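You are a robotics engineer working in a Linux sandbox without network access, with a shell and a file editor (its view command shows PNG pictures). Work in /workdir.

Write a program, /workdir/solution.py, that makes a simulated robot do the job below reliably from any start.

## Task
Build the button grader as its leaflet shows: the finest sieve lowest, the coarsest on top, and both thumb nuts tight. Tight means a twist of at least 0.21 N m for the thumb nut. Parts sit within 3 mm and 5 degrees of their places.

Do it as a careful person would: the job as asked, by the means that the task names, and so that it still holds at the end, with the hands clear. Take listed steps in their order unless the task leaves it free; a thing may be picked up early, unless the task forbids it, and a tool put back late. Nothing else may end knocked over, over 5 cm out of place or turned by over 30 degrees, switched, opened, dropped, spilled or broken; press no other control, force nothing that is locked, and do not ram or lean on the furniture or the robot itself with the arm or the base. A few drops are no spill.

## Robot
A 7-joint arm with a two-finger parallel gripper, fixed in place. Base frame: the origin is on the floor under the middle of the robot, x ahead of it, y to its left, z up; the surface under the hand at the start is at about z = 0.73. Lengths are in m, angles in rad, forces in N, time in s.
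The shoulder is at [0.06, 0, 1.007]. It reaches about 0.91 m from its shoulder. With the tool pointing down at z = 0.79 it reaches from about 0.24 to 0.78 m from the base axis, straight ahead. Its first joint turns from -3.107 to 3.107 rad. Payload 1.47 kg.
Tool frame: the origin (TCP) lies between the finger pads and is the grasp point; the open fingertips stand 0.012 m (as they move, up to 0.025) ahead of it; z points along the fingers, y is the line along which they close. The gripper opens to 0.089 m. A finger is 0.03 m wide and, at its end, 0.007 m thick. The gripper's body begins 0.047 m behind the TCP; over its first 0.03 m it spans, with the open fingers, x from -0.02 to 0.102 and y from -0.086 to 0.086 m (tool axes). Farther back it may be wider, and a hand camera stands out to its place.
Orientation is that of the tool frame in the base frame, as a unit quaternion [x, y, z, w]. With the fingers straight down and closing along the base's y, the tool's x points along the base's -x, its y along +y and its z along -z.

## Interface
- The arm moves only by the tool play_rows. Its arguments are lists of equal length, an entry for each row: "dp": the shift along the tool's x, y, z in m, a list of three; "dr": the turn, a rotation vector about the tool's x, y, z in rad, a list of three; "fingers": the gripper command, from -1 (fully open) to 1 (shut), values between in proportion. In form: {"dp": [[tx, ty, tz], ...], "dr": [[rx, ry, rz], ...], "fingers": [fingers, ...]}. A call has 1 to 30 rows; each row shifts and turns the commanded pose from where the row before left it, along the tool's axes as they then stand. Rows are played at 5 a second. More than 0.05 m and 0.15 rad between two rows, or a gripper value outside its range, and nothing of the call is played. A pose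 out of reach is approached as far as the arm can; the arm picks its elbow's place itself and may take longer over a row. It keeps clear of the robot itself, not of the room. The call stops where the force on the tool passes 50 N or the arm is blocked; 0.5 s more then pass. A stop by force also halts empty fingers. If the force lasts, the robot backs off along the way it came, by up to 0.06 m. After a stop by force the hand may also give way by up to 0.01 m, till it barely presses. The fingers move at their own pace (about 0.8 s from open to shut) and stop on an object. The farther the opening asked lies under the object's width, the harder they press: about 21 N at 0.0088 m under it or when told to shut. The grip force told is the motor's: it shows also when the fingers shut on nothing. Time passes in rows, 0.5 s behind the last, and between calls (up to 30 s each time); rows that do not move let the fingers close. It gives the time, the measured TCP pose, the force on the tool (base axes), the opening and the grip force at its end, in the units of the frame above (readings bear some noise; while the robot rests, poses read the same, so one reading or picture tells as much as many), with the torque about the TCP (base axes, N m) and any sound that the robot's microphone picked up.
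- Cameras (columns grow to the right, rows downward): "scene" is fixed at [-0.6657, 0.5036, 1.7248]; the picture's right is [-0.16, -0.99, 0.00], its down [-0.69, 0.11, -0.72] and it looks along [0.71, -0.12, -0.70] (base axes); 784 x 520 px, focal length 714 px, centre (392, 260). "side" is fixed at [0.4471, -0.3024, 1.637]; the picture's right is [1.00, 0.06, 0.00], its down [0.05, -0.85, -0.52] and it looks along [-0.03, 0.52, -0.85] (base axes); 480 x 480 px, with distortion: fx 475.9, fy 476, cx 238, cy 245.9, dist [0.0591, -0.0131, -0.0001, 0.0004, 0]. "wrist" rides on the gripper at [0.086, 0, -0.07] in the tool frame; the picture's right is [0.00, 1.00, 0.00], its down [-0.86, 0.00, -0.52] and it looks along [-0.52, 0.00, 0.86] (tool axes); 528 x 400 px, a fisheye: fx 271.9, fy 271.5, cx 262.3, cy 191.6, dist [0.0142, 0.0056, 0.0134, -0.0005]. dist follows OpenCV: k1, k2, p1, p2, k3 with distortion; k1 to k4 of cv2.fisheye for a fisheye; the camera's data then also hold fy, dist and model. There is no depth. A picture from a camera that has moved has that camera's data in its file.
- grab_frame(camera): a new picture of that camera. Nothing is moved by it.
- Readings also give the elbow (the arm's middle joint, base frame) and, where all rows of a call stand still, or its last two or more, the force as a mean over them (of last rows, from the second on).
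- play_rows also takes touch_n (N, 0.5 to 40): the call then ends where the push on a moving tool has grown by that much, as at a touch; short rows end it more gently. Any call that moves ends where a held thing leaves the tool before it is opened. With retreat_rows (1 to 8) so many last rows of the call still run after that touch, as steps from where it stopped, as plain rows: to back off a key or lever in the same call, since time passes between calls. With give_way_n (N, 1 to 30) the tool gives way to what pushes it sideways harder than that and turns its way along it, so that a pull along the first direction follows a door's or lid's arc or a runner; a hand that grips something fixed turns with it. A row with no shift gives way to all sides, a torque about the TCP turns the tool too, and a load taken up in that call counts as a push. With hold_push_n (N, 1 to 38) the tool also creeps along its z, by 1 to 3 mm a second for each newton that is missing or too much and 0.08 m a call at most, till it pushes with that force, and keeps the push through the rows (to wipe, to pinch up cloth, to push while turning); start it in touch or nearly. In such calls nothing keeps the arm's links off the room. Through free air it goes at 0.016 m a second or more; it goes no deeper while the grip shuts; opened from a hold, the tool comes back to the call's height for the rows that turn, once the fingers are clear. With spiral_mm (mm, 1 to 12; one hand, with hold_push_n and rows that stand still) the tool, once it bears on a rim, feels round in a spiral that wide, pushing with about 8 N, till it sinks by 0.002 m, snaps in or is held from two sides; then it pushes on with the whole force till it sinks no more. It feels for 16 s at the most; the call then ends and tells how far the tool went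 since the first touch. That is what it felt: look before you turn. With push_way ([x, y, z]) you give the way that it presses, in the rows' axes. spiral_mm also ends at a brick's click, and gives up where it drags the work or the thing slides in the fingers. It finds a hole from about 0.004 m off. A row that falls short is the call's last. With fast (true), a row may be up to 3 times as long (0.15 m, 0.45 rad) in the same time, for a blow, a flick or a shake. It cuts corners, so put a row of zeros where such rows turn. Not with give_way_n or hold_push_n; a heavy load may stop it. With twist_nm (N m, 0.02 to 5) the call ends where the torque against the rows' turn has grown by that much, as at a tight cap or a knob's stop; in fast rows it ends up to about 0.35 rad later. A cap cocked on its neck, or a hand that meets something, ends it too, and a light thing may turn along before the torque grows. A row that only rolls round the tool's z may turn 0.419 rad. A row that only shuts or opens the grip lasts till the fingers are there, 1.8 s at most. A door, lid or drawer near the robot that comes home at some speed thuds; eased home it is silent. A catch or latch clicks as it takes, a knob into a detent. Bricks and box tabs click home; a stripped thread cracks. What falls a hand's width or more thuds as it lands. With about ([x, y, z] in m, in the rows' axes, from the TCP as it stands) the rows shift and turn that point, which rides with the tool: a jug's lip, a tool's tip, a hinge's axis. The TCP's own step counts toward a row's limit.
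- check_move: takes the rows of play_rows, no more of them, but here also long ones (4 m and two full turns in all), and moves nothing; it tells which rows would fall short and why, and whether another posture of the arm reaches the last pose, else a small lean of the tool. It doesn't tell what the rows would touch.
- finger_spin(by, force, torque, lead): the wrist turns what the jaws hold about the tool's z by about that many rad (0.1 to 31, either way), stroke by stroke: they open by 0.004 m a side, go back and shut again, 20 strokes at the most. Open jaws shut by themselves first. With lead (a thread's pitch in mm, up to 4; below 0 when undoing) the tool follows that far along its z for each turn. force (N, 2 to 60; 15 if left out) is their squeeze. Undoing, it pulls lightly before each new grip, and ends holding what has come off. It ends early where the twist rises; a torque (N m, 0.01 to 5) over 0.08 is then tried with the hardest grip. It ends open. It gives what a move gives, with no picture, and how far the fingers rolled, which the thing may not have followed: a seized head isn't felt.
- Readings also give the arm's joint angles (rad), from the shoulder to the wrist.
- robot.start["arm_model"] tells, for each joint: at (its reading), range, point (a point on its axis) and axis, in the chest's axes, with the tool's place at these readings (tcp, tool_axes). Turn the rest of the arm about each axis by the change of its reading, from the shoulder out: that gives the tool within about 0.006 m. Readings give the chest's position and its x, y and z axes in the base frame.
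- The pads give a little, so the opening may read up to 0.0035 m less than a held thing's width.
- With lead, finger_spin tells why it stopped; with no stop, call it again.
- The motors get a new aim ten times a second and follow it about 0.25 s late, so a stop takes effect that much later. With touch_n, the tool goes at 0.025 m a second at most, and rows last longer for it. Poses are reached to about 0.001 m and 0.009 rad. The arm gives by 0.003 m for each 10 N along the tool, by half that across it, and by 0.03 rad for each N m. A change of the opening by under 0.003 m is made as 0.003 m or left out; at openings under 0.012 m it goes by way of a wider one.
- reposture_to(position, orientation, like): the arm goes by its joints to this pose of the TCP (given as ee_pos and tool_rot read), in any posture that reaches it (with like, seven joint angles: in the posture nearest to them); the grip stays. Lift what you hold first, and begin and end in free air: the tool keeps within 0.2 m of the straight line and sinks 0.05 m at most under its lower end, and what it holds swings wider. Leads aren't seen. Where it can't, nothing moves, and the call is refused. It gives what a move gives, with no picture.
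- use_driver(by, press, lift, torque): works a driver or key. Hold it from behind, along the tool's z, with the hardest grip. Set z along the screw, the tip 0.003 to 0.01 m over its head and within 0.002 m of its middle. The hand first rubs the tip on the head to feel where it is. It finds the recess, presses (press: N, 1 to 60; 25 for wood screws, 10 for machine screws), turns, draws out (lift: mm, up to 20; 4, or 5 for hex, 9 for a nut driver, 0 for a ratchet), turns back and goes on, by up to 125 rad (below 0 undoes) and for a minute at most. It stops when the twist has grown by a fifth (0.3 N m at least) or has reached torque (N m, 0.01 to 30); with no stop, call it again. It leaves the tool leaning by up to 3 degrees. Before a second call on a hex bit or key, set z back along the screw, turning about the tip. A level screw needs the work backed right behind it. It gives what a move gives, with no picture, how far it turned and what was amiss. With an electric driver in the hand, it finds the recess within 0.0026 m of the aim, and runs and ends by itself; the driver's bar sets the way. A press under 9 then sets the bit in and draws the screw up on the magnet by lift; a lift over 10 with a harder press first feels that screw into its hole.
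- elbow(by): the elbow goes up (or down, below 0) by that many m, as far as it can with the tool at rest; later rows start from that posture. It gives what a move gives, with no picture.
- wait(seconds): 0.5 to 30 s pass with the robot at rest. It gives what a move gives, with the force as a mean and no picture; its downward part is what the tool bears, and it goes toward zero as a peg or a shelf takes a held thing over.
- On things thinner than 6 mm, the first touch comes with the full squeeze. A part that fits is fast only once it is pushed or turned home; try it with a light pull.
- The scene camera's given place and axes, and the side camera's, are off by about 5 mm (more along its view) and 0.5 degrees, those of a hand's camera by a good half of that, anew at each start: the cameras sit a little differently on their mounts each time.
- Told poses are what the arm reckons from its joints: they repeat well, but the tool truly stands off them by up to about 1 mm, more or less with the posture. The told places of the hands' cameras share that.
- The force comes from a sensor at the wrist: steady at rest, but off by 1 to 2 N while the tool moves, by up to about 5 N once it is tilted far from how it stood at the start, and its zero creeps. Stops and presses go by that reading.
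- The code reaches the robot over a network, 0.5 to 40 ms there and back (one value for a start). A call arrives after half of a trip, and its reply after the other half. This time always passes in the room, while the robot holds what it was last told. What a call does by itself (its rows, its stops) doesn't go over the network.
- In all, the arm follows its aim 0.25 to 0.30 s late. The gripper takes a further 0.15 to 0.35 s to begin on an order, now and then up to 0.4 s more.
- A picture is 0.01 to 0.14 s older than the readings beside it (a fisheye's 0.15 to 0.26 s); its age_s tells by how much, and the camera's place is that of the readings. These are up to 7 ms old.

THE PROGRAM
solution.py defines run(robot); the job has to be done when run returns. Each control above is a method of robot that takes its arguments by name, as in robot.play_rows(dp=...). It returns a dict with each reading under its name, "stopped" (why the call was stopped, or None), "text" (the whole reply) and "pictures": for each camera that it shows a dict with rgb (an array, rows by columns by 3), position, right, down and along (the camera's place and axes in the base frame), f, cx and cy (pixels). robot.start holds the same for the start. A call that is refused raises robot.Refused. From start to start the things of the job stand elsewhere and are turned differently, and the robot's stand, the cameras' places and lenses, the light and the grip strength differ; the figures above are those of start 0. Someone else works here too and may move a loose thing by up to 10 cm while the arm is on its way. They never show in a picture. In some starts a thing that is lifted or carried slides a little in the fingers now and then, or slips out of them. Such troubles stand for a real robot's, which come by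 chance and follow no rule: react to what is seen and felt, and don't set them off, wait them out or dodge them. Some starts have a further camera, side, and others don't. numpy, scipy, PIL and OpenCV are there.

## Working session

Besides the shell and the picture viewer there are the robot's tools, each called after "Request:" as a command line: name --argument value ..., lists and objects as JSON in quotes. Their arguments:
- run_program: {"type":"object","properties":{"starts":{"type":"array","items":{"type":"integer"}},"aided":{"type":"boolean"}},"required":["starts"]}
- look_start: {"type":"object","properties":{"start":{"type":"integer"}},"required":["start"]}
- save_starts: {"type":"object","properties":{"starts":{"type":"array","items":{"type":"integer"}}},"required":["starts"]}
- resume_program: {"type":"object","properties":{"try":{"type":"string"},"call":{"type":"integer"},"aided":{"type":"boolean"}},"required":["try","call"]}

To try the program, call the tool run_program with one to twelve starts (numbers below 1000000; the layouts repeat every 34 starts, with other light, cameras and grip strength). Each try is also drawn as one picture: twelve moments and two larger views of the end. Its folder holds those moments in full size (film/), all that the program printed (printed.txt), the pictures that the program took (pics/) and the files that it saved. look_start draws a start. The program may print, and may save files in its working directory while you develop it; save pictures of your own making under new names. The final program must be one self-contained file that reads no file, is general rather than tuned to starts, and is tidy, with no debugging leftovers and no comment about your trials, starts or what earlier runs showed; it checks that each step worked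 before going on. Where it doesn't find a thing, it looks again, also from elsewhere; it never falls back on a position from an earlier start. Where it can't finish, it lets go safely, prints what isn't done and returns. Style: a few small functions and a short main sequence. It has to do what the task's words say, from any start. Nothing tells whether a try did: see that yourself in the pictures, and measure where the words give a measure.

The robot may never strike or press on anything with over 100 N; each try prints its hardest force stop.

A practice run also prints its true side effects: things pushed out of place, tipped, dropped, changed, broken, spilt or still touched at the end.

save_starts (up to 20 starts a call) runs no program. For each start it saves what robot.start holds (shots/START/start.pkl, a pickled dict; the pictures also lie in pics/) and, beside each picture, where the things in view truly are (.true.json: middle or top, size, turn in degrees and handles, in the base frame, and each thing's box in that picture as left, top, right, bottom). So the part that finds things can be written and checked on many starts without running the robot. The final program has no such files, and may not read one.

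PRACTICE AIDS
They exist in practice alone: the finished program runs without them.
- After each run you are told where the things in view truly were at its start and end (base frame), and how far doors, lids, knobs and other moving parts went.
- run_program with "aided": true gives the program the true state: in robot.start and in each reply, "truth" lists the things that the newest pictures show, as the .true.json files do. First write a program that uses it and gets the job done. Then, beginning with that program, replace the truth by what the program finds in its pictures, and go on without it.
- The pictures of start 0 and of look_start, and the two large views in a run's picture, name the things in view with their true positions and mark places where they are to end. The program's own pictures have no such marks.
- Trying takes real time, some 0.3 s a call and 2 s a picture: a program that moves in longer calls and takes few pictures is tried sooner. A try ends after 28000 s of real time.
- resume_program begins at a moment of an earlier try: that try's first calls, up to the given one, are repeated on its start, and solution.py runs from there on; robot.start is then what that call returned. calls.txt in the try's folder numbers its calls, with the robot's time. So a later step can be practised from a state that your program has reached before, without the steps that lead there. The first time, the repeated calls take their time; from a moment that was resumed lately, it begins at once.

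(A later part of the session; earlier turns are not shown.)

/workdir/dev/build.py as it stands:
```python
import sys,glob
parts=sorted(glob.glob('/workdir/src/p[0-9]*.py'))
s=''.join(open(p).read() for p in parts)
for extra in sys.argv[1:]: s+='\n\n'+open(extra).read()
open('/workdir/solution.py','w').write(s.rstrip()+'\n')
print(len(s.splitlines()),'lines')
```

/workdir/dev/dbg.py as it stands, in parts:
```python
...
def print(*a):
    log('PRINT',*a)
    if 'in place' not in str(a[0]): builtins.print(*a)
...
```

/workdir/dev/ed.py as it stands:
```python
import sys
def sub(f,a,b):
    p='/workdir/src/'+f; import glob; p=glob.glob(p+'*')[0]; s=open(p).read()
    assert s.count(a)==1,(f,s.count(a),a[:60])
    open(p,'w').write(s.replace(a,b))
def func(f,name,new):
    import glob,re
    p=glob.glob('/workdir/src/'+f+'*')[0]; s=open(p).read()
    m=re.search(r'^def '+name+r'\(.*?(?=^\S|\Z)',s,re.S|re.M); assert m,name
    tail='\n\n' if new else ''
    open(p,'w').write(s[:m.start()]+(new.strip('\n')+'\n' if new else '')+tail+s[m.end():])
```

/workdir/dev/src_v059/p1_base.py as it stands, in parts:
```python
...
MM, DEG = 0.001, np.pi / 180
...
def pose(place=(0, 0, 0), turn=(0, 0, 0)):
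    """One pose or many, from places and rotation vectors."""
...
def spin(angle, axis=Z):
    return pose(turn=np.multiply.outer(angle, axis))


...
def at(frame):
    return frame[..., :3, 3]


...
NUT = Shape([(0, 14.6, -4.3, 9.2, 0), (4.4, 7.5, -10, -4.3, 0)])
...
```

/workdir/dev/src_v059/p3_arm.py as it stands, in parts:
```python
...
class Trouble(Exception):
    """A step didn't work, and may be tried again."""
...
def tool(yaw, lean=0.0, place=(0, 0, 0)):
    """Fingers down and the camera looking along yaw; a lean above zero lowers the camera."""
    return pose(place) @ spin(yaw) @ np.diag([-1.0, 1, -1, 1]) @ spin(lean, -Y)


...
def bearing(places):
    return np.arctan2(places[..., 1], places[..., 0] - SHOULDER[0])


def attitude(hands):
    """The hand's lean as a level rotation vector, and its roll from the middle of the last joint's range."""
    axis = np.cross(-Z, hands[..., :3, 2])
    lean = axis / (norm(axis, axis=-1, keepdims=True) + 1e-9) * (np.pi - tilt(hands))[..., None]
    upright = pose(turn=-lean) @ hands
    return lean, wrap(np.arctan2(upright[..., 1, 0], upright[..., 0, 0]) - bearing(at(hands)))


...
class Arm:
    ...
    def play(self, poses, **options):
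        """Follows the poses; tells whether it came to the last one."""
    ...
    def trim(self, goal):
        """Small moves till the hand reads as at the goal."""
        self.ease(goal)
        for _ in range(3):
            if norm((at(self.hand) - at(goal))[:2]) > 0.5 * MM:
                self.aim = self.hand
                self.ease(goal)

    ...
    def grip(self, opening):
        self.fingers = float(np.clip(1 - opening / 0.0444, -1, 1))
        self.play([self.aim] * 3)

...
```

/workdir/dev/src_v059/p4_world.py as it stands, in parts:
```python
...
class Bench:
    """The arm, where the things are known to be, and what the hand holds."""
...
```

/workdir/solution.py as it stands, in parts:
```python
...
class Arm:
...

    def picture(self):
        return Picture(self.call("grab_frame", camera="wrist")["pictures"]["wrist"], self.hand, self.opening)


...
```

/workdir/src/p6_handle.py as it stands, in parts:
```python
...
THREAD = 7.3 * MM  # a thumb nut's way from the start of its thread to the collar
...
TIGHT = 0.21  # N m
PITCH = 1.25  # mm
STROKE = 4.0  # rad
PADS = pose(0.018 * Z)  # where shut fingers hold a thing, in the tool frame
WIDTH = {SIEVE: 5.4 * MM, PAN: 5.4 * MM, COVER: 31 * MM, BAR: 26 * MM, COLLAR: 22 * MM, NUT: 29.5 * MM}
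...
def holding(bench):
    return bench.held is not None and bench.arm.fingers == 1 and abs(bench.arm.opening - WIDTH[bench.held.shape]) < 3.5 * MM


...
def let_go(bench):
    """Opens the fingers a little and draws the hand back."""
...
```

Request:
resume_program --try "059_start6828" --call 527

```text
start 6828: the program crashed; ended at 1671 s after 115 calls; force stops 0; side effects: none; picture: runs/071_start6828/film.png
truly, at the start (base frame, m): catch pan middle [0.8, 0.162, 0.753], turned -90.0 degrees; blue sieve middle [0.227, 0.414, 0.753], turned 54.0 degrees; green sieve middle [0.608, 0.276, 0.753], turned -45.0 degrees; yellow sieve middle [0.251, 0.633, 0.753], turned -45.0 degrees; orange sieve middle [0.48, 0.158, 0.753], turned -99.0 degrees; red sieve middle [0.346, 0.537, 0.753], turned -45.0 degrees; sieve cover middle [0.122, 0.534, 0.753], turned -150.0 degrees; clamp bar middle [0.35, 0.279, 0.758], turned -45.0 degrees; spacer collar middle [0.622, -0.055, 0.743], turned -96.0 degrees; spacer collar middle [0.706, 0.06, 0.747], turned -8.0 degrees; thumb nut middle [0.598, 0.105, 0.749], turned 19.0 degrees; thumb nut middle [0.666, 0.154, 0.749], turned 43.0 degrees; grader base middle [0.46, 0.389, 0.846], turned -45.0 degrees; grader board middle [0.424, 0.354, 0.74], turned -45.0 degrees
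truly, at the end (base frame, m): catch pan middle [0.459, 0.39, 0.769], turned 0.0 degrees; blue sieve middle [0.459, 0.389, 0.79], turned -45.0 degrees; green sieve middle [0.459, 0.389, 0.811], turned -45.0 degrees; yellow sieve middle [0.459, 0.39, 0.832], turned -45.0 degrees; orange sieve middle [0.46, 0.389, 0.853], turned -45.0 degrees; red sieve middle [0.46, 0.389, 0.874], turned -45.0 degrees; sieve cover middle [0.46, 0.388, 0.895], turned 164.0 degrees; clamp bar middle [0.459, 0.389, 0.917], turned -46.0 degrees; spacer collar middle [0.407, 0.442, 0.932], turned 0.0 degrees; spacer collar middle [0.511, 0.336, 0.932], turned 23.0 degrees; thumb nut middle [0.511, 0.337, 0.95], turned 14.0 degrees; thumb nut middle [0.407, 0.442, 0.95], turned 34.0 degrees; grader base middle [0.459, 0.389, 0.846], turned -45.0 degrees; grader board middle [0.424, 0.354, 0.74], turned -45.0 degrees; button grader leaflet middle [0.619, 0.602, 0.863], turned -45.0 degrees
0.29 9 2.021 [0.4083, 0.4405, 0.9796] 3.997 2 None
0.29 9 2.023 [0.4081, 0.4405, 0.9791] 3.997 2 None
0.29 10 2.025 [0.408, 0.4412, 0.9778] 3.997 2 None
0.29 9 2.026 [0.4077, 0.4405, 0.9772] 3.997 2 None
0.29 9 2.03 [0.408, 0.4406, 0.9763] 3.997 2 None
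0.29 9 2.032 [0.4071, 0.4423, 0.9752] 3.997 2 None
0.29 9 2.023 [0.408, 0.4409, 0.9739] 3.997 2 None
0.29 9 2.033 [0.4076, 0.4413, 0.9726] 3.997 2 None
0.29 9 2.03 [0.4076, 0.4409, 0.9715] 3.997 2 None
0.29 11 2.025 [0.4077, 0.4412, 0.971] 3.997 2 None
0.29 20 2.012 [0.408, 0.4408, 0.9709] 3.997 3 None
0.29 20 2.046 [0.407, 0.4413, 0.9699] 3.997 3 None
0.29 10 2.035 [0.4058, 0.4428, 0.9692] 3.997 2 None
0.29 10 2.03 [0.4081, 0.4408, 0.9703] 3.997 2 None
0.29 20 1.524 [0.4079, 0.4416, 0.9702] 3.997 3 None
0.29 10 2.03 [0.408, 0.4421, 0.9698] 3.997 2 None
0.29 10 2.032 [0.4068, 0.4421, 0.9707] 3.997 2 None
0.29 10 2.037 [0.4067, 0.4433, 0.9705] 3.997 2 None
0.29 10 2.03 [0.4079, 0.4415, 0.9698] 3.997 2 None
0.29 10 2.039 [0.4064, 0.4436, 0.97] 3.997 2 None
0.36 11 2.032 [0.4079, 0.4411, 0.9703] 3.997 2 None
0.36 10 2.023 [0.4081, 0.4408, 0.9698] 3.997 2 None
0.26 11 2.044 [0.4076, 0.4418, 0.9702] 3.997 2 None
0.26 10 2.028 [0.4074, 0.4421, 0.9703] 3.997 2 None
0.24 19 2.023 [0.4075, 0.442, 0.9702] 3.997 3 None
0.24 10 2.026 [0.4076, 0.4417, 0.9698] 3.997 2 None
Traceback (most recent call last):
  File "solution.py", line 1329, in run
    tighten(b)
    ~~~~~~~^^^
  File "solution.py", line 1195, in tighten
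    raise Trouble("it turns without getting tight")
<run_path>.Trouble: it turns without getting tight
```

Request:
resume_program --try "059_start6829" --call 464

```text
start 6829: the program ran to its end; ended at 1710 s after 119 calls; force stops 0; side effects: none; picture: runs/072_start6829/film.png
truly, at the start (base frame, m): catch pan middle [0.678, -0.097, 0.75], turned 143.0 degrees; blue sieve middle [0.205, 0.325, 0.753], turned 178.0 degrees; green sieve middle [0.608, 0.205, 0.753], turned -45.0 degrees; yellow sieve middle [0.185, 0.515, 0.753], turned 134.0 degrees; orange sieve middle [0.506, 0.103, 0.753], turned -45.0 degrees; red sieve middle [0.346, 0.467, 0.753], turned -45.0 degrees; sieve cover middle [0.088, 0.418, 0.753], turned -29.0 degrees; clamp bar middle [0.35, 0.209, 0.758], turned -45.0 degrees; spacer collar middle [0.749, -0.023, 0.738], turned -109.0 degrees; spacer collar middle [0.735, 0.027, 0.747], turned -119.0 degrees; thumb nut middle [0.6, -0.026, 0.749], turned 177.0 degrees; thumb nut middle [0.692, 0.239, 0.749], turned 126.0 degrees; grader board middle [0.424, 0.283, 0.74], turned -45.0 degrees; grader base middle [0.46, 0.318, 0.846], turned -45.0 degrees
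truly, at the end (base frame, m): catch pan middle [0.459, 0.318, 0.769], turned 112.0 degrees; blue sieve middle [0.458, 0.318, 0.79], turned -45.0 degrees; green sieve middle [0.459, 0.317, 0.811], turned -46.0 degrees; yellow sieve middle [0.459, 0.317, 0.832], turned -46.0 degrees; orange sieve middle [0.459, 0.317, 0.853], turned -45.0 degrees; red sieve middle [0.459, 0.317, 0.874], turned -45.0 degrees; sieve cover middle [0.459, 0.317, 0.895], turned -74.0 degrees; clamp bar middle [0.46, 0.318, 0.917], turned -46.0 degrees; spacer collar middle [0.407, 0.37, 0.932], turned -23.0 degrees; spacer collar middle [0.511, 0.265, 0.932], turned -47.0 degrees; thumb nut middle [0.511, 0.265, 0.95], turned 157.0 degrees; thumb nut middle [0.407, 0.37, 0.95], turned 122.0 degrees; grader base middle [0.459, 0.318, 0.846], turned -46.0 degrees; grader board middle [0.424, 0.283, 0.74], turned -45.0 degrees; button grader leaflet middle [0.662, 0.487, 0.863], turned -42.0 degrees
0.29 9 2.039 [0.4076, 0.37, 0.976] 3.997 2 None
0.29 10 2.037 [0.4078, 0.3698, 0.9751] 3.997 2 None
0.29 10 2.035 [0.4077, 0.3699, 0.9748] 3.997 2 None
0.29 9 2.028 [0.4075, 0.3701, 0.975] 3.997 2 None
0.29 9 2.032 [0.408, 0.3697, 0.9743] 3.997 2 None
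0.29 10 2.03 [0.4078, 0.3698, 0.9737] 3.997 2 None
0.29 9 2.032 [0.4077, 0.3697, 0.9727] 3.997 2 None
0.29 9 2.025 [0.4077, 0.3698, 0.9722] 3.997 2 None
0.29 9 2.023 [0.4077, 0.3697, 0.9718] 3.997 2 None
0.29 31 0.991 [0.4091, 0.3703, 0.9717] 3.997 5 None
0.29 30 2.159 [0.407, 0.3712, 0.9715] 3.997 5 None
0.29 10 2.028 [0.4075, 0.3701, 0.9714] 3.997 2 None
0.29 42 1.597 [0.4074, 0.3706, 0.9719] 3.997 7 None
0.29 11 2.035 [0.4061, 0.3705, 0.9721] 3.997 2 None
0.29 10 2.028 [0.4075, 0.3698, 0.9718] 3.997 2 None
0.29 10 2.026 [0.407, 0.3709, 0.9706] 3.997 2 None
0.29 10 2.032 [0.4074, 0.3702, 0.9698] 3.997 2 None
0.29 11 2.033 [0.4061, 0.3706, 0.9703] 3.997 2 None
0.29 11 2.03 [0.406, 0.3708, 0.9702] 3.997 2 None
0.29 10 2.023 [0.4072, 0.3701, 0.9698] 3.997 2 None
0.36 10 2.033 [0.4062, 0.3704, 0.9706] 3.997 2 None
0.36 10 2.033 [0.4068, 0.3711, 0.971] 3.997 2 None
0.26 10 2.032 [0.4074, 0.3702, 0.97] 3.997 2 None
0.26 10 2.037 [0.4061, 0.3707, 0.9703] 3.997 2 None
0.24 16 -0.956 [0.4071, 0.3705, 0.9701] 0.855 2 the twist at the wrist rose to the torque asked for
[0.4071 0.3705 0.9496]
```

```bash
cd /workdir/dev; cat > pj1.py <<'EOF'
def run(robot):
    arm = Arm(robot); arm.fingers = 1 - arm.opening / 0.0444
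    nut = np.array([0.4075, 0.4415, 0.95])
    for h in 0.0205, 0.014, 0.008, 0.003:
        arm.grip(0.045)
        arm.trim(tool(bearing(nut) - np.pi + 1, 0, nut + h * Z))
        arm.play([arm.aim] * 3); zero = arm.state["moment"][2]
        arm.grip(0); arm.play([arm.aim] * 3)
        print("h", h, "w", arm.opening, "F", arm.state["grasp_force"], "zero", zero)
        out = []
        for k in range(18):
            arm.play([arm.aim @ spin(0.05)])
            out.append("%.2f/%.1f" % (arm.state["moment"][2], arm.opening * 1000))
        print(" ".join(out))
    arm.grip(0.045)
EOF
python build.py pj1.py; tail -3 ../runs/071_start6828/calls.txt
```

```text
1333 lines
640 1659.3 s play_rows
641 1660.2 s play_rows
642 1670.7 s finger_spin
```

Request:
resume_program --try "059_start6828" --call 532

```text
start 6828: the program ran to its end; ended at 1465 s after 99 calls; force stops 0; side effects: none; picture: runs/073_start6828/film.png
truly, at the start (base frame, m): catch pan middle [0.8, 0.162, 0.753], turned -90.0 degrees; blue sieve middle [0.227, 0.414, 0.753], turned 54.0 degrees; green sieve middle [0.608, 0.276, 0.753], turned -45.0 degrees; yellow sieve middle [0.251, 0.633, 0.753], turned -45.0 degrees; orange sieve middle [0.48, 0.158, 0.753], turned -99.0 degrees; red sieve middle [0.346, 0.537, 0.753], turned -45.0 degrees; sieve cover middle [0.122, 0.534, 0.753], turned -150.0 degrees; clamp bar middle [0.35, 0.279, 0.758], turned -45.0 degrees; spacer collar middle [0.622, -0.055, 0.743], turned -96.0 degrees; spacer collar middle [0.706, 0.06, 0.747], turned -8.0 degrees; thumb nut middle [0.598, 0.105, 0.749], turned 19.0 degrees; thumb nut middle [0.666, 0.154, 0.749], turned 43.0 degrees; grader base middle [0.46, 0.389, 0.846],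 turned -45.0 degrees; grader board middle [0.424, 0.354, 0.74], turned -45.0 degrees
truly, at the end (base frame, m): catch pan middle [0.46, 0.389, 0.769], turned 0.0 degrees; blue sieve middle [0.46, 0.388, 0.79], turned -45.0 degrees; green sieve middle [0.46, 0.388, 0.811], turned -45.0 degrees; yellow sieve middle [0.46, 0.39, 0.832], turned -45.0 degrees; orange sieve middle [0.46, 0.389, 0.853], turned -45.0 degrees; red sieve middle [0.46, 0.389, 0.874], turned -45.0 degrees; sieve cover middle [0.46, 0.388, 0.895], turned 164.0 degrees; clamp bar middle [0.46, 0.389, 0.917], turned -45.0 degrees; spacer collar middle [0.407, 0.442, 0.932], turned 0.0 degrees; spacer collar middle [0.511, 0.336, 0.932], turned 24.0 degrees; thumb nut middle [0.512, 0.336, 0.95], turned 14.0 degrees; thumb nut middle [0.407, 0.441, 0.95], turned 37.0 degrees; grader base middle [0.46, 0.389, 0.846], turned -45.0 degrees; grader board middle [0.424, 0.354, 0.74], turned -45.0 degrees; button grader leaflet middle [0.619, 0.602, 0.863], turned -45.0 degrees
h 0.0205 w 0.0296 F 21.2 zero 0.0
0.21/29.6 0.18/29.9 0.14/29.9 0.10/29.9 0.08/29.6 0.04/29.6 0.02/29.3 0.11/29.3 0.32/29.3 0.25/29.3 0.23/29.6 0.21/29.6 0.17/29.9 0.15/29.9 0.12/29.9 0.09/29.6 0.04/29.6 0.00/29.3
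h 0.014 w 0.0293 F 20.9 zero 0.01
0.24/29.6 0.18/29.6 0.18/29.6 0.15/29.6 0.09/29.6 0.08/29.6 0.02/29.3 0.02/29.3 0.25/28.7 0.26/29.3 0.26/29.3 0.24/29.6 0.19/29.6 0.16/29.6 0.15/29.6 0.10/29.6 0.07/29.6 0.03/29.3
h 0.008 w 0.0293 F 20.5 zero 0.01
0.24/29.3 0.22/29.6 0.18/29.6 0.16/29.6 0.11/29.6 0.10/29.6 0.07/29.3 0.00/28.7 0.19/28.7 0.29/28.7 0.25/29.3 0.22/29.3 0.17/29.6 0.10/29.6 0.14/29.6 0.11/29.6 0.07/29.6 0.05/29.3
h 0.003 w 0.0287 F 20.9 zero 0.01
0.23/29.3 0.21/29.3 0.18/29.6 0.17/29.6 0.15/29.6 0.07/29.6 0.09/29.3 0.01/28.7 0.15/28.7 0.26/28.7 0.30/29.3 0.25/29.3 0.21/29.6 0.16/29.6 0.16/29.6 0.13/29.6 0.08/29.3 0.08/29.3
```

```bash
cd /workdir/dev; python - <<'EOF'
from ed import *
func('p6','tighten','''
def twist_held(bench):
    """Rolls the shut fingers slowly over a corner of the nut; gives the twist that the nut has withstood at rest."""
    arm, twists = bench.arm, []
    arm.play([arm.aim] * 2)
    zero = arm.state["moment"][2]
    arm.grip(0)
    if not holding(bench):
        raise Trouble("it isn't between the fingers")
    for _ in range(26):
        arm.play([arm.aim @ spin(0.025)])
        twists.append(arm.state["moment"][2] - zero)
    return sorted(twists)[-2]


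def tighten(bench):
    """Takes the held nut squarely from above and spins it down, stroke by stroke, till it proves tight."""
    arm, nut = bench.arm, at(bench.arm.hand @ inv(bench.grip))
    bench.grip = pose(0.0205 * Z) @ tool(0)
    lowest = (bench.base.pose @ bench.held.seat @ bench.grip)[2, 3]

    def open_at(roll, height):
        arm.grip(WIDTH[NUT] + 0.014)
        arm.trim(tool(bearing(nut) - np.pi + roll, 0, [*nut[:2], max(height, lowest)]))

    open_at(attitude(arm.aim)[1], nut[2] + bench.grip[2, 3])
    for count in range(20):
        open_at(STROKE / 2, arm.aim[2, 3])
        arm.spin(by=STROKE, torque=1.7 * TIGHT, lead=PITCH / MM)
        if arm.state["stopped"] or count * STROKE > 2 * np.pi * THREAD / PITCH:
            open_at(0, arm.aim[2, 3])
            if twist_held(bench) > TIGHT * (1.2 if count < 14 else 1.05):
                return
    raise Trouble("it turns without getting tight")
''')
sub('p6','PITCH = 1.25  # mm\nSTROKE = 4.0  # rad\n','PITCH = 1.25 * MM\nSTROKE = 4.0  # one turn of the fingers, well inside the last joint\'s range\n')
EOF
cat > pj.py <<'EOF'
def run(robot):
    b = Bench(robot); arm = b.arm; arm.fingers = 1 - arm.opening / 0.0444
    b.held = b.parts[-1]; b.grip = tool(attitude(arm.aim)[1] + bearing(at(arm.aim)) - np.pi, 0, Z * 0.0205)
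    b.base.pose = pose([0.5, 0.4, 0.739])
    old = Arm.spin
    def logged(self, **o):
        t0 = self.state["time_s"]
        old(self, **o); s = self.state
        print(round(o["torque"], 2), round(s["time_s"] - t0), s["joint angles"][6], s["ee_pos"], s.get("fingers rolled"), s.get("strokes"), s["stopped"])
    Arm.spin = logged
    global twist_held
    th = twist_held
    def twist_held(bench):
        play = Arm.play; out = []
        def lp(self, poses, **o):
            r = play(self, poses, **o); out.append("%.2f" % self.state["moment"][2]); return r
        Arm.play = lp
        r = th(bench); Arm.play = play
        print(" ".join(out), "->", r, arm.state["grasp_force"]); return r
    tighten(b)
    let_go(b)
    print(b.parts[-1].pose[:3, 3])
EOF
python build.py pj.py
```

```text
1351 lines
```

Request:
resume_program --try "059_start6828" --call 527

```text
start 6828: the program ran to its end; ended at 1409 s after 116 calls; force stops 0; side effects: none; picture: runs/074_start6828/film.png
truly, at the start (base frame, m): catch pan middle [0.8, 0.162, 0.753], turned -90.0 degrees; blue sieve middle [0.227, 0.414, 0.753], turned 54.0 degrees; green sieve middle [0.608, 0.276, 0.753], turned -45.0 degrees; yellow sieve middle [0.251, 0.633, 0.753], turned -45.0 degrees; orange sieve middle [0.48, 0.158, 0.753], turned -99.0 degrees; red sieve middle [0.346, 0.537, 0.753], turned -45.0 degrees; sieve cover middle [0.122, 0.534, 0.753], turned -150.0 degrees; clamp bar middle [0.35, 0.279, 0.758], turned -45.0 degrees; spacer collar middle [0.622, -0.055, 0.743], turned -96.0 degrees; spacer collar middle [0.706, 0.06, 0.747], turned -8.0 degrees; thumb nut middle [0.598, 0.105, 0.749], turned 19.0 degrees; thumb nut middle [0.666, 0.154, 0.749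], turned 43.0 degrees; grader base middle [0.46, 0.389, 0.846], turned -45.0 degrees; grader board middle [0.424, 0.354, 0.74], turned -45.0 degrees
truly, at the end (base frame, m): catch pan middle [0.459, 0.39, 0.769], turned 0.0 degrees; blue sieve middle [0.46, 0.389, 0.79], turned -45.0 degrees; green sieve middle [0.46, 0.389, 0.811], turned -45.0 degrees; yellow sieve middle [0.46, 0.39, 0.832], turned -45.0 degrees; orange sieve middle [0.46, 0.389, 0.853], turned -45.0 degrees; red sieve middle [0.46, 0.389, 0.874], turned -45.0 degrees; sieve cover middle [0.46, 0.389, 0.895], turned 164.0 degrees; clamp bar middle [0.46, 0.389, 0.917], turned -45.0 degrees; spacer collar middle [0.407, 0.442, 0.932], turned 0.0 degrees; spacer collar middle [0.511, 0.336, 0.932], turned 24.0 degrees; thumb nut middle [0.512, 0.337, 0.95], turned 14.0 degrees; thumb nut middle [0.407, 0.442, 0.95], turned 39.0 degrees; grader base middle [0.459, 0.389, 0.846], turned -45.0 degrees; grader board middle [0.424, 0.354, 0.74], turned -45.0 degrees; button grader leaflet middle [0.619, 0.602, 0.863], turned -45.0 degrees
0.36 9 2.028 [0.4077, 0.4411, 0.979] 3.997 2 None
0.36 9 2.019 [0.4082, 0.4403, 0.9772] 3.997 2 None
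0.36 10 2.018 [0.4079, 0.4408, 0.9762] 3.997 2 None
0.36 9 2.025 [0.4078, 0.4407, 0.975] 3.997 2 None
0.36 9 2.028 [0.4079, 0.4405, 0.9753] 3.997 2 None
0.36 9 2.028 [0.4076, 0.4414, 0.9744] 3.997 2 None
0.36 9 2.023 [0.4082, 0.4409, 0.9739] 3.997 2 None
0.36 9 2.025 [0.4077, 0.4411, 0.9732] 3.997 2 None
0.36 9 2.03 [0.408, 0.4405, 0.9726] 3.997 2 None
0.36 19 1.105 [0.4074, 0.4416, 0.9718] 2.182 3 the twist at the wrist rose to the torque asked for
0.01 0.03 0.18 0.20 0.16 0.18 0.16 0.14 0.15 0.10 0.10 0.07 0.06 0.05 0.05 -0.03 -0.01 0.11 0.22 0.29 0.26 0.24 0.23 0.19 0.23 0.18 0.18 0.14 -> 0.25 20.9
0.36 10 2.025 [0.4072, 0.4418, 0.9715] 3.997 2 None
0.01 0.02 0.24 0.22 0.23 0.19 0.18 0.17 0.16 0.14 0.12 0.09 0.11 0.09 0.08 0.01 0.04 0.00 0.00 0.13 0.22 0.33 0.30 0.26 0.28 0.24 0.22 0.17 -> 0.29 21.0
[0.40687802 0.44158387 0.95040037]
```

Request:
resume_program --try "059_start6829" --call 464

```text
start 6829: the program ran to its end; ended at 1386 s after 84 calls; force stops 0; side effects: none; picture: runs/075_start6829/film.png
truly, at the start (base frame, m): catch pan middle [0.678, -0.097, 0.75], turned 143.0 degrees; blue sieve middle [0.205, 0.325, 0.753], turned 178.0 degrees; green sieve middle [0.608, 0.205, 0.753], turned -45.0 degrees; yellow sieve middle [0.185, 0.515, 0.753], turned 134.0 degrees; orange sieve middle [0.506, 0.103, 0.753], turned -45.0 degrees; red sieve middle [0.346, 0.467, 0.753], turned -45.0 degrees; sieve cover middle [0.088, 0.418, 0.753], turned -29.0 degrees; clamp bar middle [0.35, 0.209, 0.758], turned -45.0 degrees; spacer collar middle [0.749, -0.023, 0.738], turned -109.0 degrees; spacer collar middle [0.735, 0.027, 0.747], turned -119.0 degrees; thumb nut middle [0.6, -0.026, 0.749], turned 177.0 degrees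; thumb nut middle [0.692, 0.239, 0.749], turned 126.0 degrees; grader board middle [0.424, 0.283, 0.74], turned -45.0 degrees; grader base middle [0.46, 0.318, 0.846], turned -45.0 degrees
truly, at the end (base frame, m): catch pan middle [0.46, 0.318, 0.769], turned 112.0 degrees; blue sieve middle [0.459, 0.318, 0.79], turned -45.0 degrees; green sieve middle [0.46, 0.317, 0.811], turned -45.0 degrees; yellow sieve middle [0.459, 0.317, 0.832], turned -45.0 degrees; orange sieve middle [0.46, 0.317, 0.853], turned -45.0 degrees; red sieve middle [0.459, 0.317, 0.874], turned -45.0 degrees; sieve cover middle [0.459, 0.317, 0.895], turned -74.0 degrees; clamp bar middle [0.461, 0.318, 0.917], turned -45.0 degrees; spacer collar middle [0.408, 0.37, 0.932], turned -23.0 degrees; spacer collar middle [0.511, 0.265, 0.932], turned -46.0 degrees; thumb nut middle [0.511, 0.265, 0.95], turned 157.0 degrees; thumb nut middle [0.408, 0.37, 0.95], turned 126.0 degrees; grader base middle [0.459, 0.318, 0.846], turned -45.0 degrees; grader board middle [0.424, 0.283, 0.74], turned -45.0 degrees; button grader leaflet middle [0.662, 0.487, 0.863], turned -42.0 degrees
0.36 9 2.039 [0.4076, 0.3702, 0.976] 3.997 2 None
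0.36 9 2.039 [0.4076, 0.3701, 0.9748] 3.997 2 None
0.36 10 2.032 [0.4077, 0.3695, 0.9742] 3.997 2 None
0.36 9 2.033 [0.4078, 0.3696, 0.973] 3.997 2 None
0.36 9 2.032 [0.4074, 0.3701, 0.9719] 3.997 2 None
0.36 9 2.025 [0.4077, 0.3697, 0.9714] 3.997 2 None
0.36 10 2.03 [0.4078, 0.3695, 0.9708] 3.997 2 None
0.36 9 2.03 [0.4074, 0.3704, 0.9696] 3.997 2 None
0.36 9 2.025 [0.408, 0.3695, 0.9695] 3.997 2 None
0.36 10 2.033 [0.4075, 0.3701, 0.9691] 3.997 2 None
0.36 10 2.033 [0.4058, 0.3715, 0.971] 3.997 2 None
0.04 0.01 0.25 0.27 0.22 0.22 0.21 0.19 0.18 0.17 0.11 0.13 0.10 0.10 0.08 0.04 0.00 0.03 0.19 0.24 0.35 0.28 0.30 0.27 0.23 0.27 0.24 0.21 -> 0.26 21.6
[0.40617466 0.37008878 0.95050033]
```

Request:
resume_program --try "059_start6818" --call 557

```text
start 6818: the program ran to its end; ended at 1381 s after 82 calls; force stops 0; side effects: none; picture: runs/076_start6818/film.png
truly, at the start (base frame, m): catch pan middle [0.799, 0.215, 0.753], turned 154.0 degrees; blue sieve middle [0.264, 0.382, 0.753], turned -81.0 degrees; green sieve middle [0.679, 0.276, 0.753], turned -45.0 degrees; yellow sieve middle [0.322, 0.633, 0.753], turned -45.0 degrees; orange sieve middle [0.576, 0.173, 0.753], turned -45.0 degrees; red sieve middle [0.417, 0.537, 0.753], turned -45.0 degrees; sieve cover middle [0.158, 0.515, 0.753], turned -179.0 degrees; clamp bar middle [0.421, 0.279, 0.758], turned -45.0 degrees; spacer collar middle [0.641, -0.008, 0.747], turned 47.0 degrees; spacer collar middle [0.697, -0.017, 0.747], turned -88.0 degrees; thumb nut middle [0.663, 0.078, 0.749], turned -140.0 degrees; thumb nut middle [0.768, 0.058, 0.749], turned -17.0 degrees
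truly, at the end (base frame, m): catch pan middle [0.53, 0.389, 0.769], turned 138.0 degrees; blue sieve middle [0.531, 0.39, 0.79], turned -45.0 degrees; green sieve middle [0.531, 0.389, 0.811], turned -45.0 degrees; yellow sieve middle [0.532, 0.39, 0.832], turned -46.0 degrees; orange sieve middle [0.531, 0.389, 0.853], turned -45.0 degrees; red sieve middle [0.531, 0.389, 0.874], turned -45.0 degrees; sieve cover middle [0.531, 0.389, 0.895], turned 151.0 degrees; clamp bar middle [0.53, 0.389, 0.917], turned -46.0 degrees; spacer collar middle [0.478, 0.442, 0.932], turned 93.0 degrees; spacer collar middle [0.582, 0.337, 0.932], turned -39.0 degrees; thumb nut middle [0.583, 0.337, 0.95], turned -124.0 degrees; thumb nut middle [0.478, 0.442, 0.95], turned -7.0 degrees; grader base middle [0.531, 0.389, 0.846], turned -45.0 degrees; grader board middle [0.495, 0.354, 0.74], turned -45.0 degrees; button grader leaflet middle [0.758, 0.56, 0.863], turned -35.0 degrees
0.36 9 2.018 [0.4789, 0.4415, 0.9771] 3.997 2 None
0.36 10 2.009 [0.4787, 0.4415, 0.976] 3.997 2 None
0.36 9 2.007 [0.4784, 0.4414, 0.9756] 3.997 2 None
0.36 10 2.0 [0.4787, 0.4414, 0.9748] 3.997 2 None
0.36 9 2.002 [0.4784, 0.4415, 0.9744] 3.997 2 None
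0.36 9 1.998 [0.4786, 0.4415, 0.9731] 3.997 2 None
0.36 10 1.998 [0.4785, 0.442, 0.9732] 3.997 2 None
0.36 9 1.998 [0.4789, 0.441, 0.9724] 3.997 2 None
0.36 10 2.0 [0.4787, 0.4416, 0.9717] 3.997 2 None
0.36 10 1.991 [0.4787, 0.4413, 0.9719] 3.997 2 None
0.36 10 2.0 [0.4784, 0.4413, 0.9712] 3.997 2 None
-0.01 -0.05 0.04 -0.01 -0.01 0.12 0.18 0.28 0.30 0.24 0.28 0.21 0.23 0.21 0.16 0.16 0.16 0.16 0.15 0.04 0.09 0.09 0.07 0.05 0.02 -0.02 -0.02 0.12 -> 0.29000000000000004 22.1
[0.47831831 0.44149328 0.95080016]
```

```bash
cd /workdir/dev; python - <<'EOF'
from ed import *
func('p6','twist_held','''
def twist_held(bench):
    """Rolls the shut fingers slowly over a corner of the nut; gives the twist that the nut has withstood at rest."""
    arm = bench.arm
    zero = np.mean(arm.twists(0, 8))
    arm.grip(0)
    if not holding(bench):
        raise Trouble("it isn't between the fingers")
    return np.convolve(arm.twists(0.025, 28), np.ones(4) / 4).max() - zero
''')
sub('p3','''    def picture(self):
''','''    def twists(self, turn, count):
        """Rolls the hand step by step; gives the twist on it after each step."""
        readings = []
        for _ in range(count):
            self.play([self.aim @ spin(turn)])
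            readings.append(self.state["moment"][2])
        return readings

    def picture(self):
''')
sub('p6','''            if twist_held(bench) > TIGHT * (1.2 if count < 14 else 1.05):
                return
''','''            twist = twist_held(bench)
            if twist > TIGHT * (1.2 if count < 14 else 1.05):
                print(f"{bench.held.name}: holds {twist:.2f} N m")
                return
''')
EOF
python build.py; python -m pyflakes ../solution.py 2>/dev/null; python -c "import ast;ast.parse(open('/workdir/solution.py').read())"; python -c "print([(n, n%34) for n in [10218,10228,10229,10215,10202,10211,10214,10219,10222,10224,10226,10233]])"
```

```text
1333 lines
[(10218, 18), (10228, 28), (10229, 29), (10215, 15), (10202, 2), (10211, 11), (10214, 14), (10219, 19), (10222, 22), (10224, 24), (10226, 26), (10233, 33)]
```

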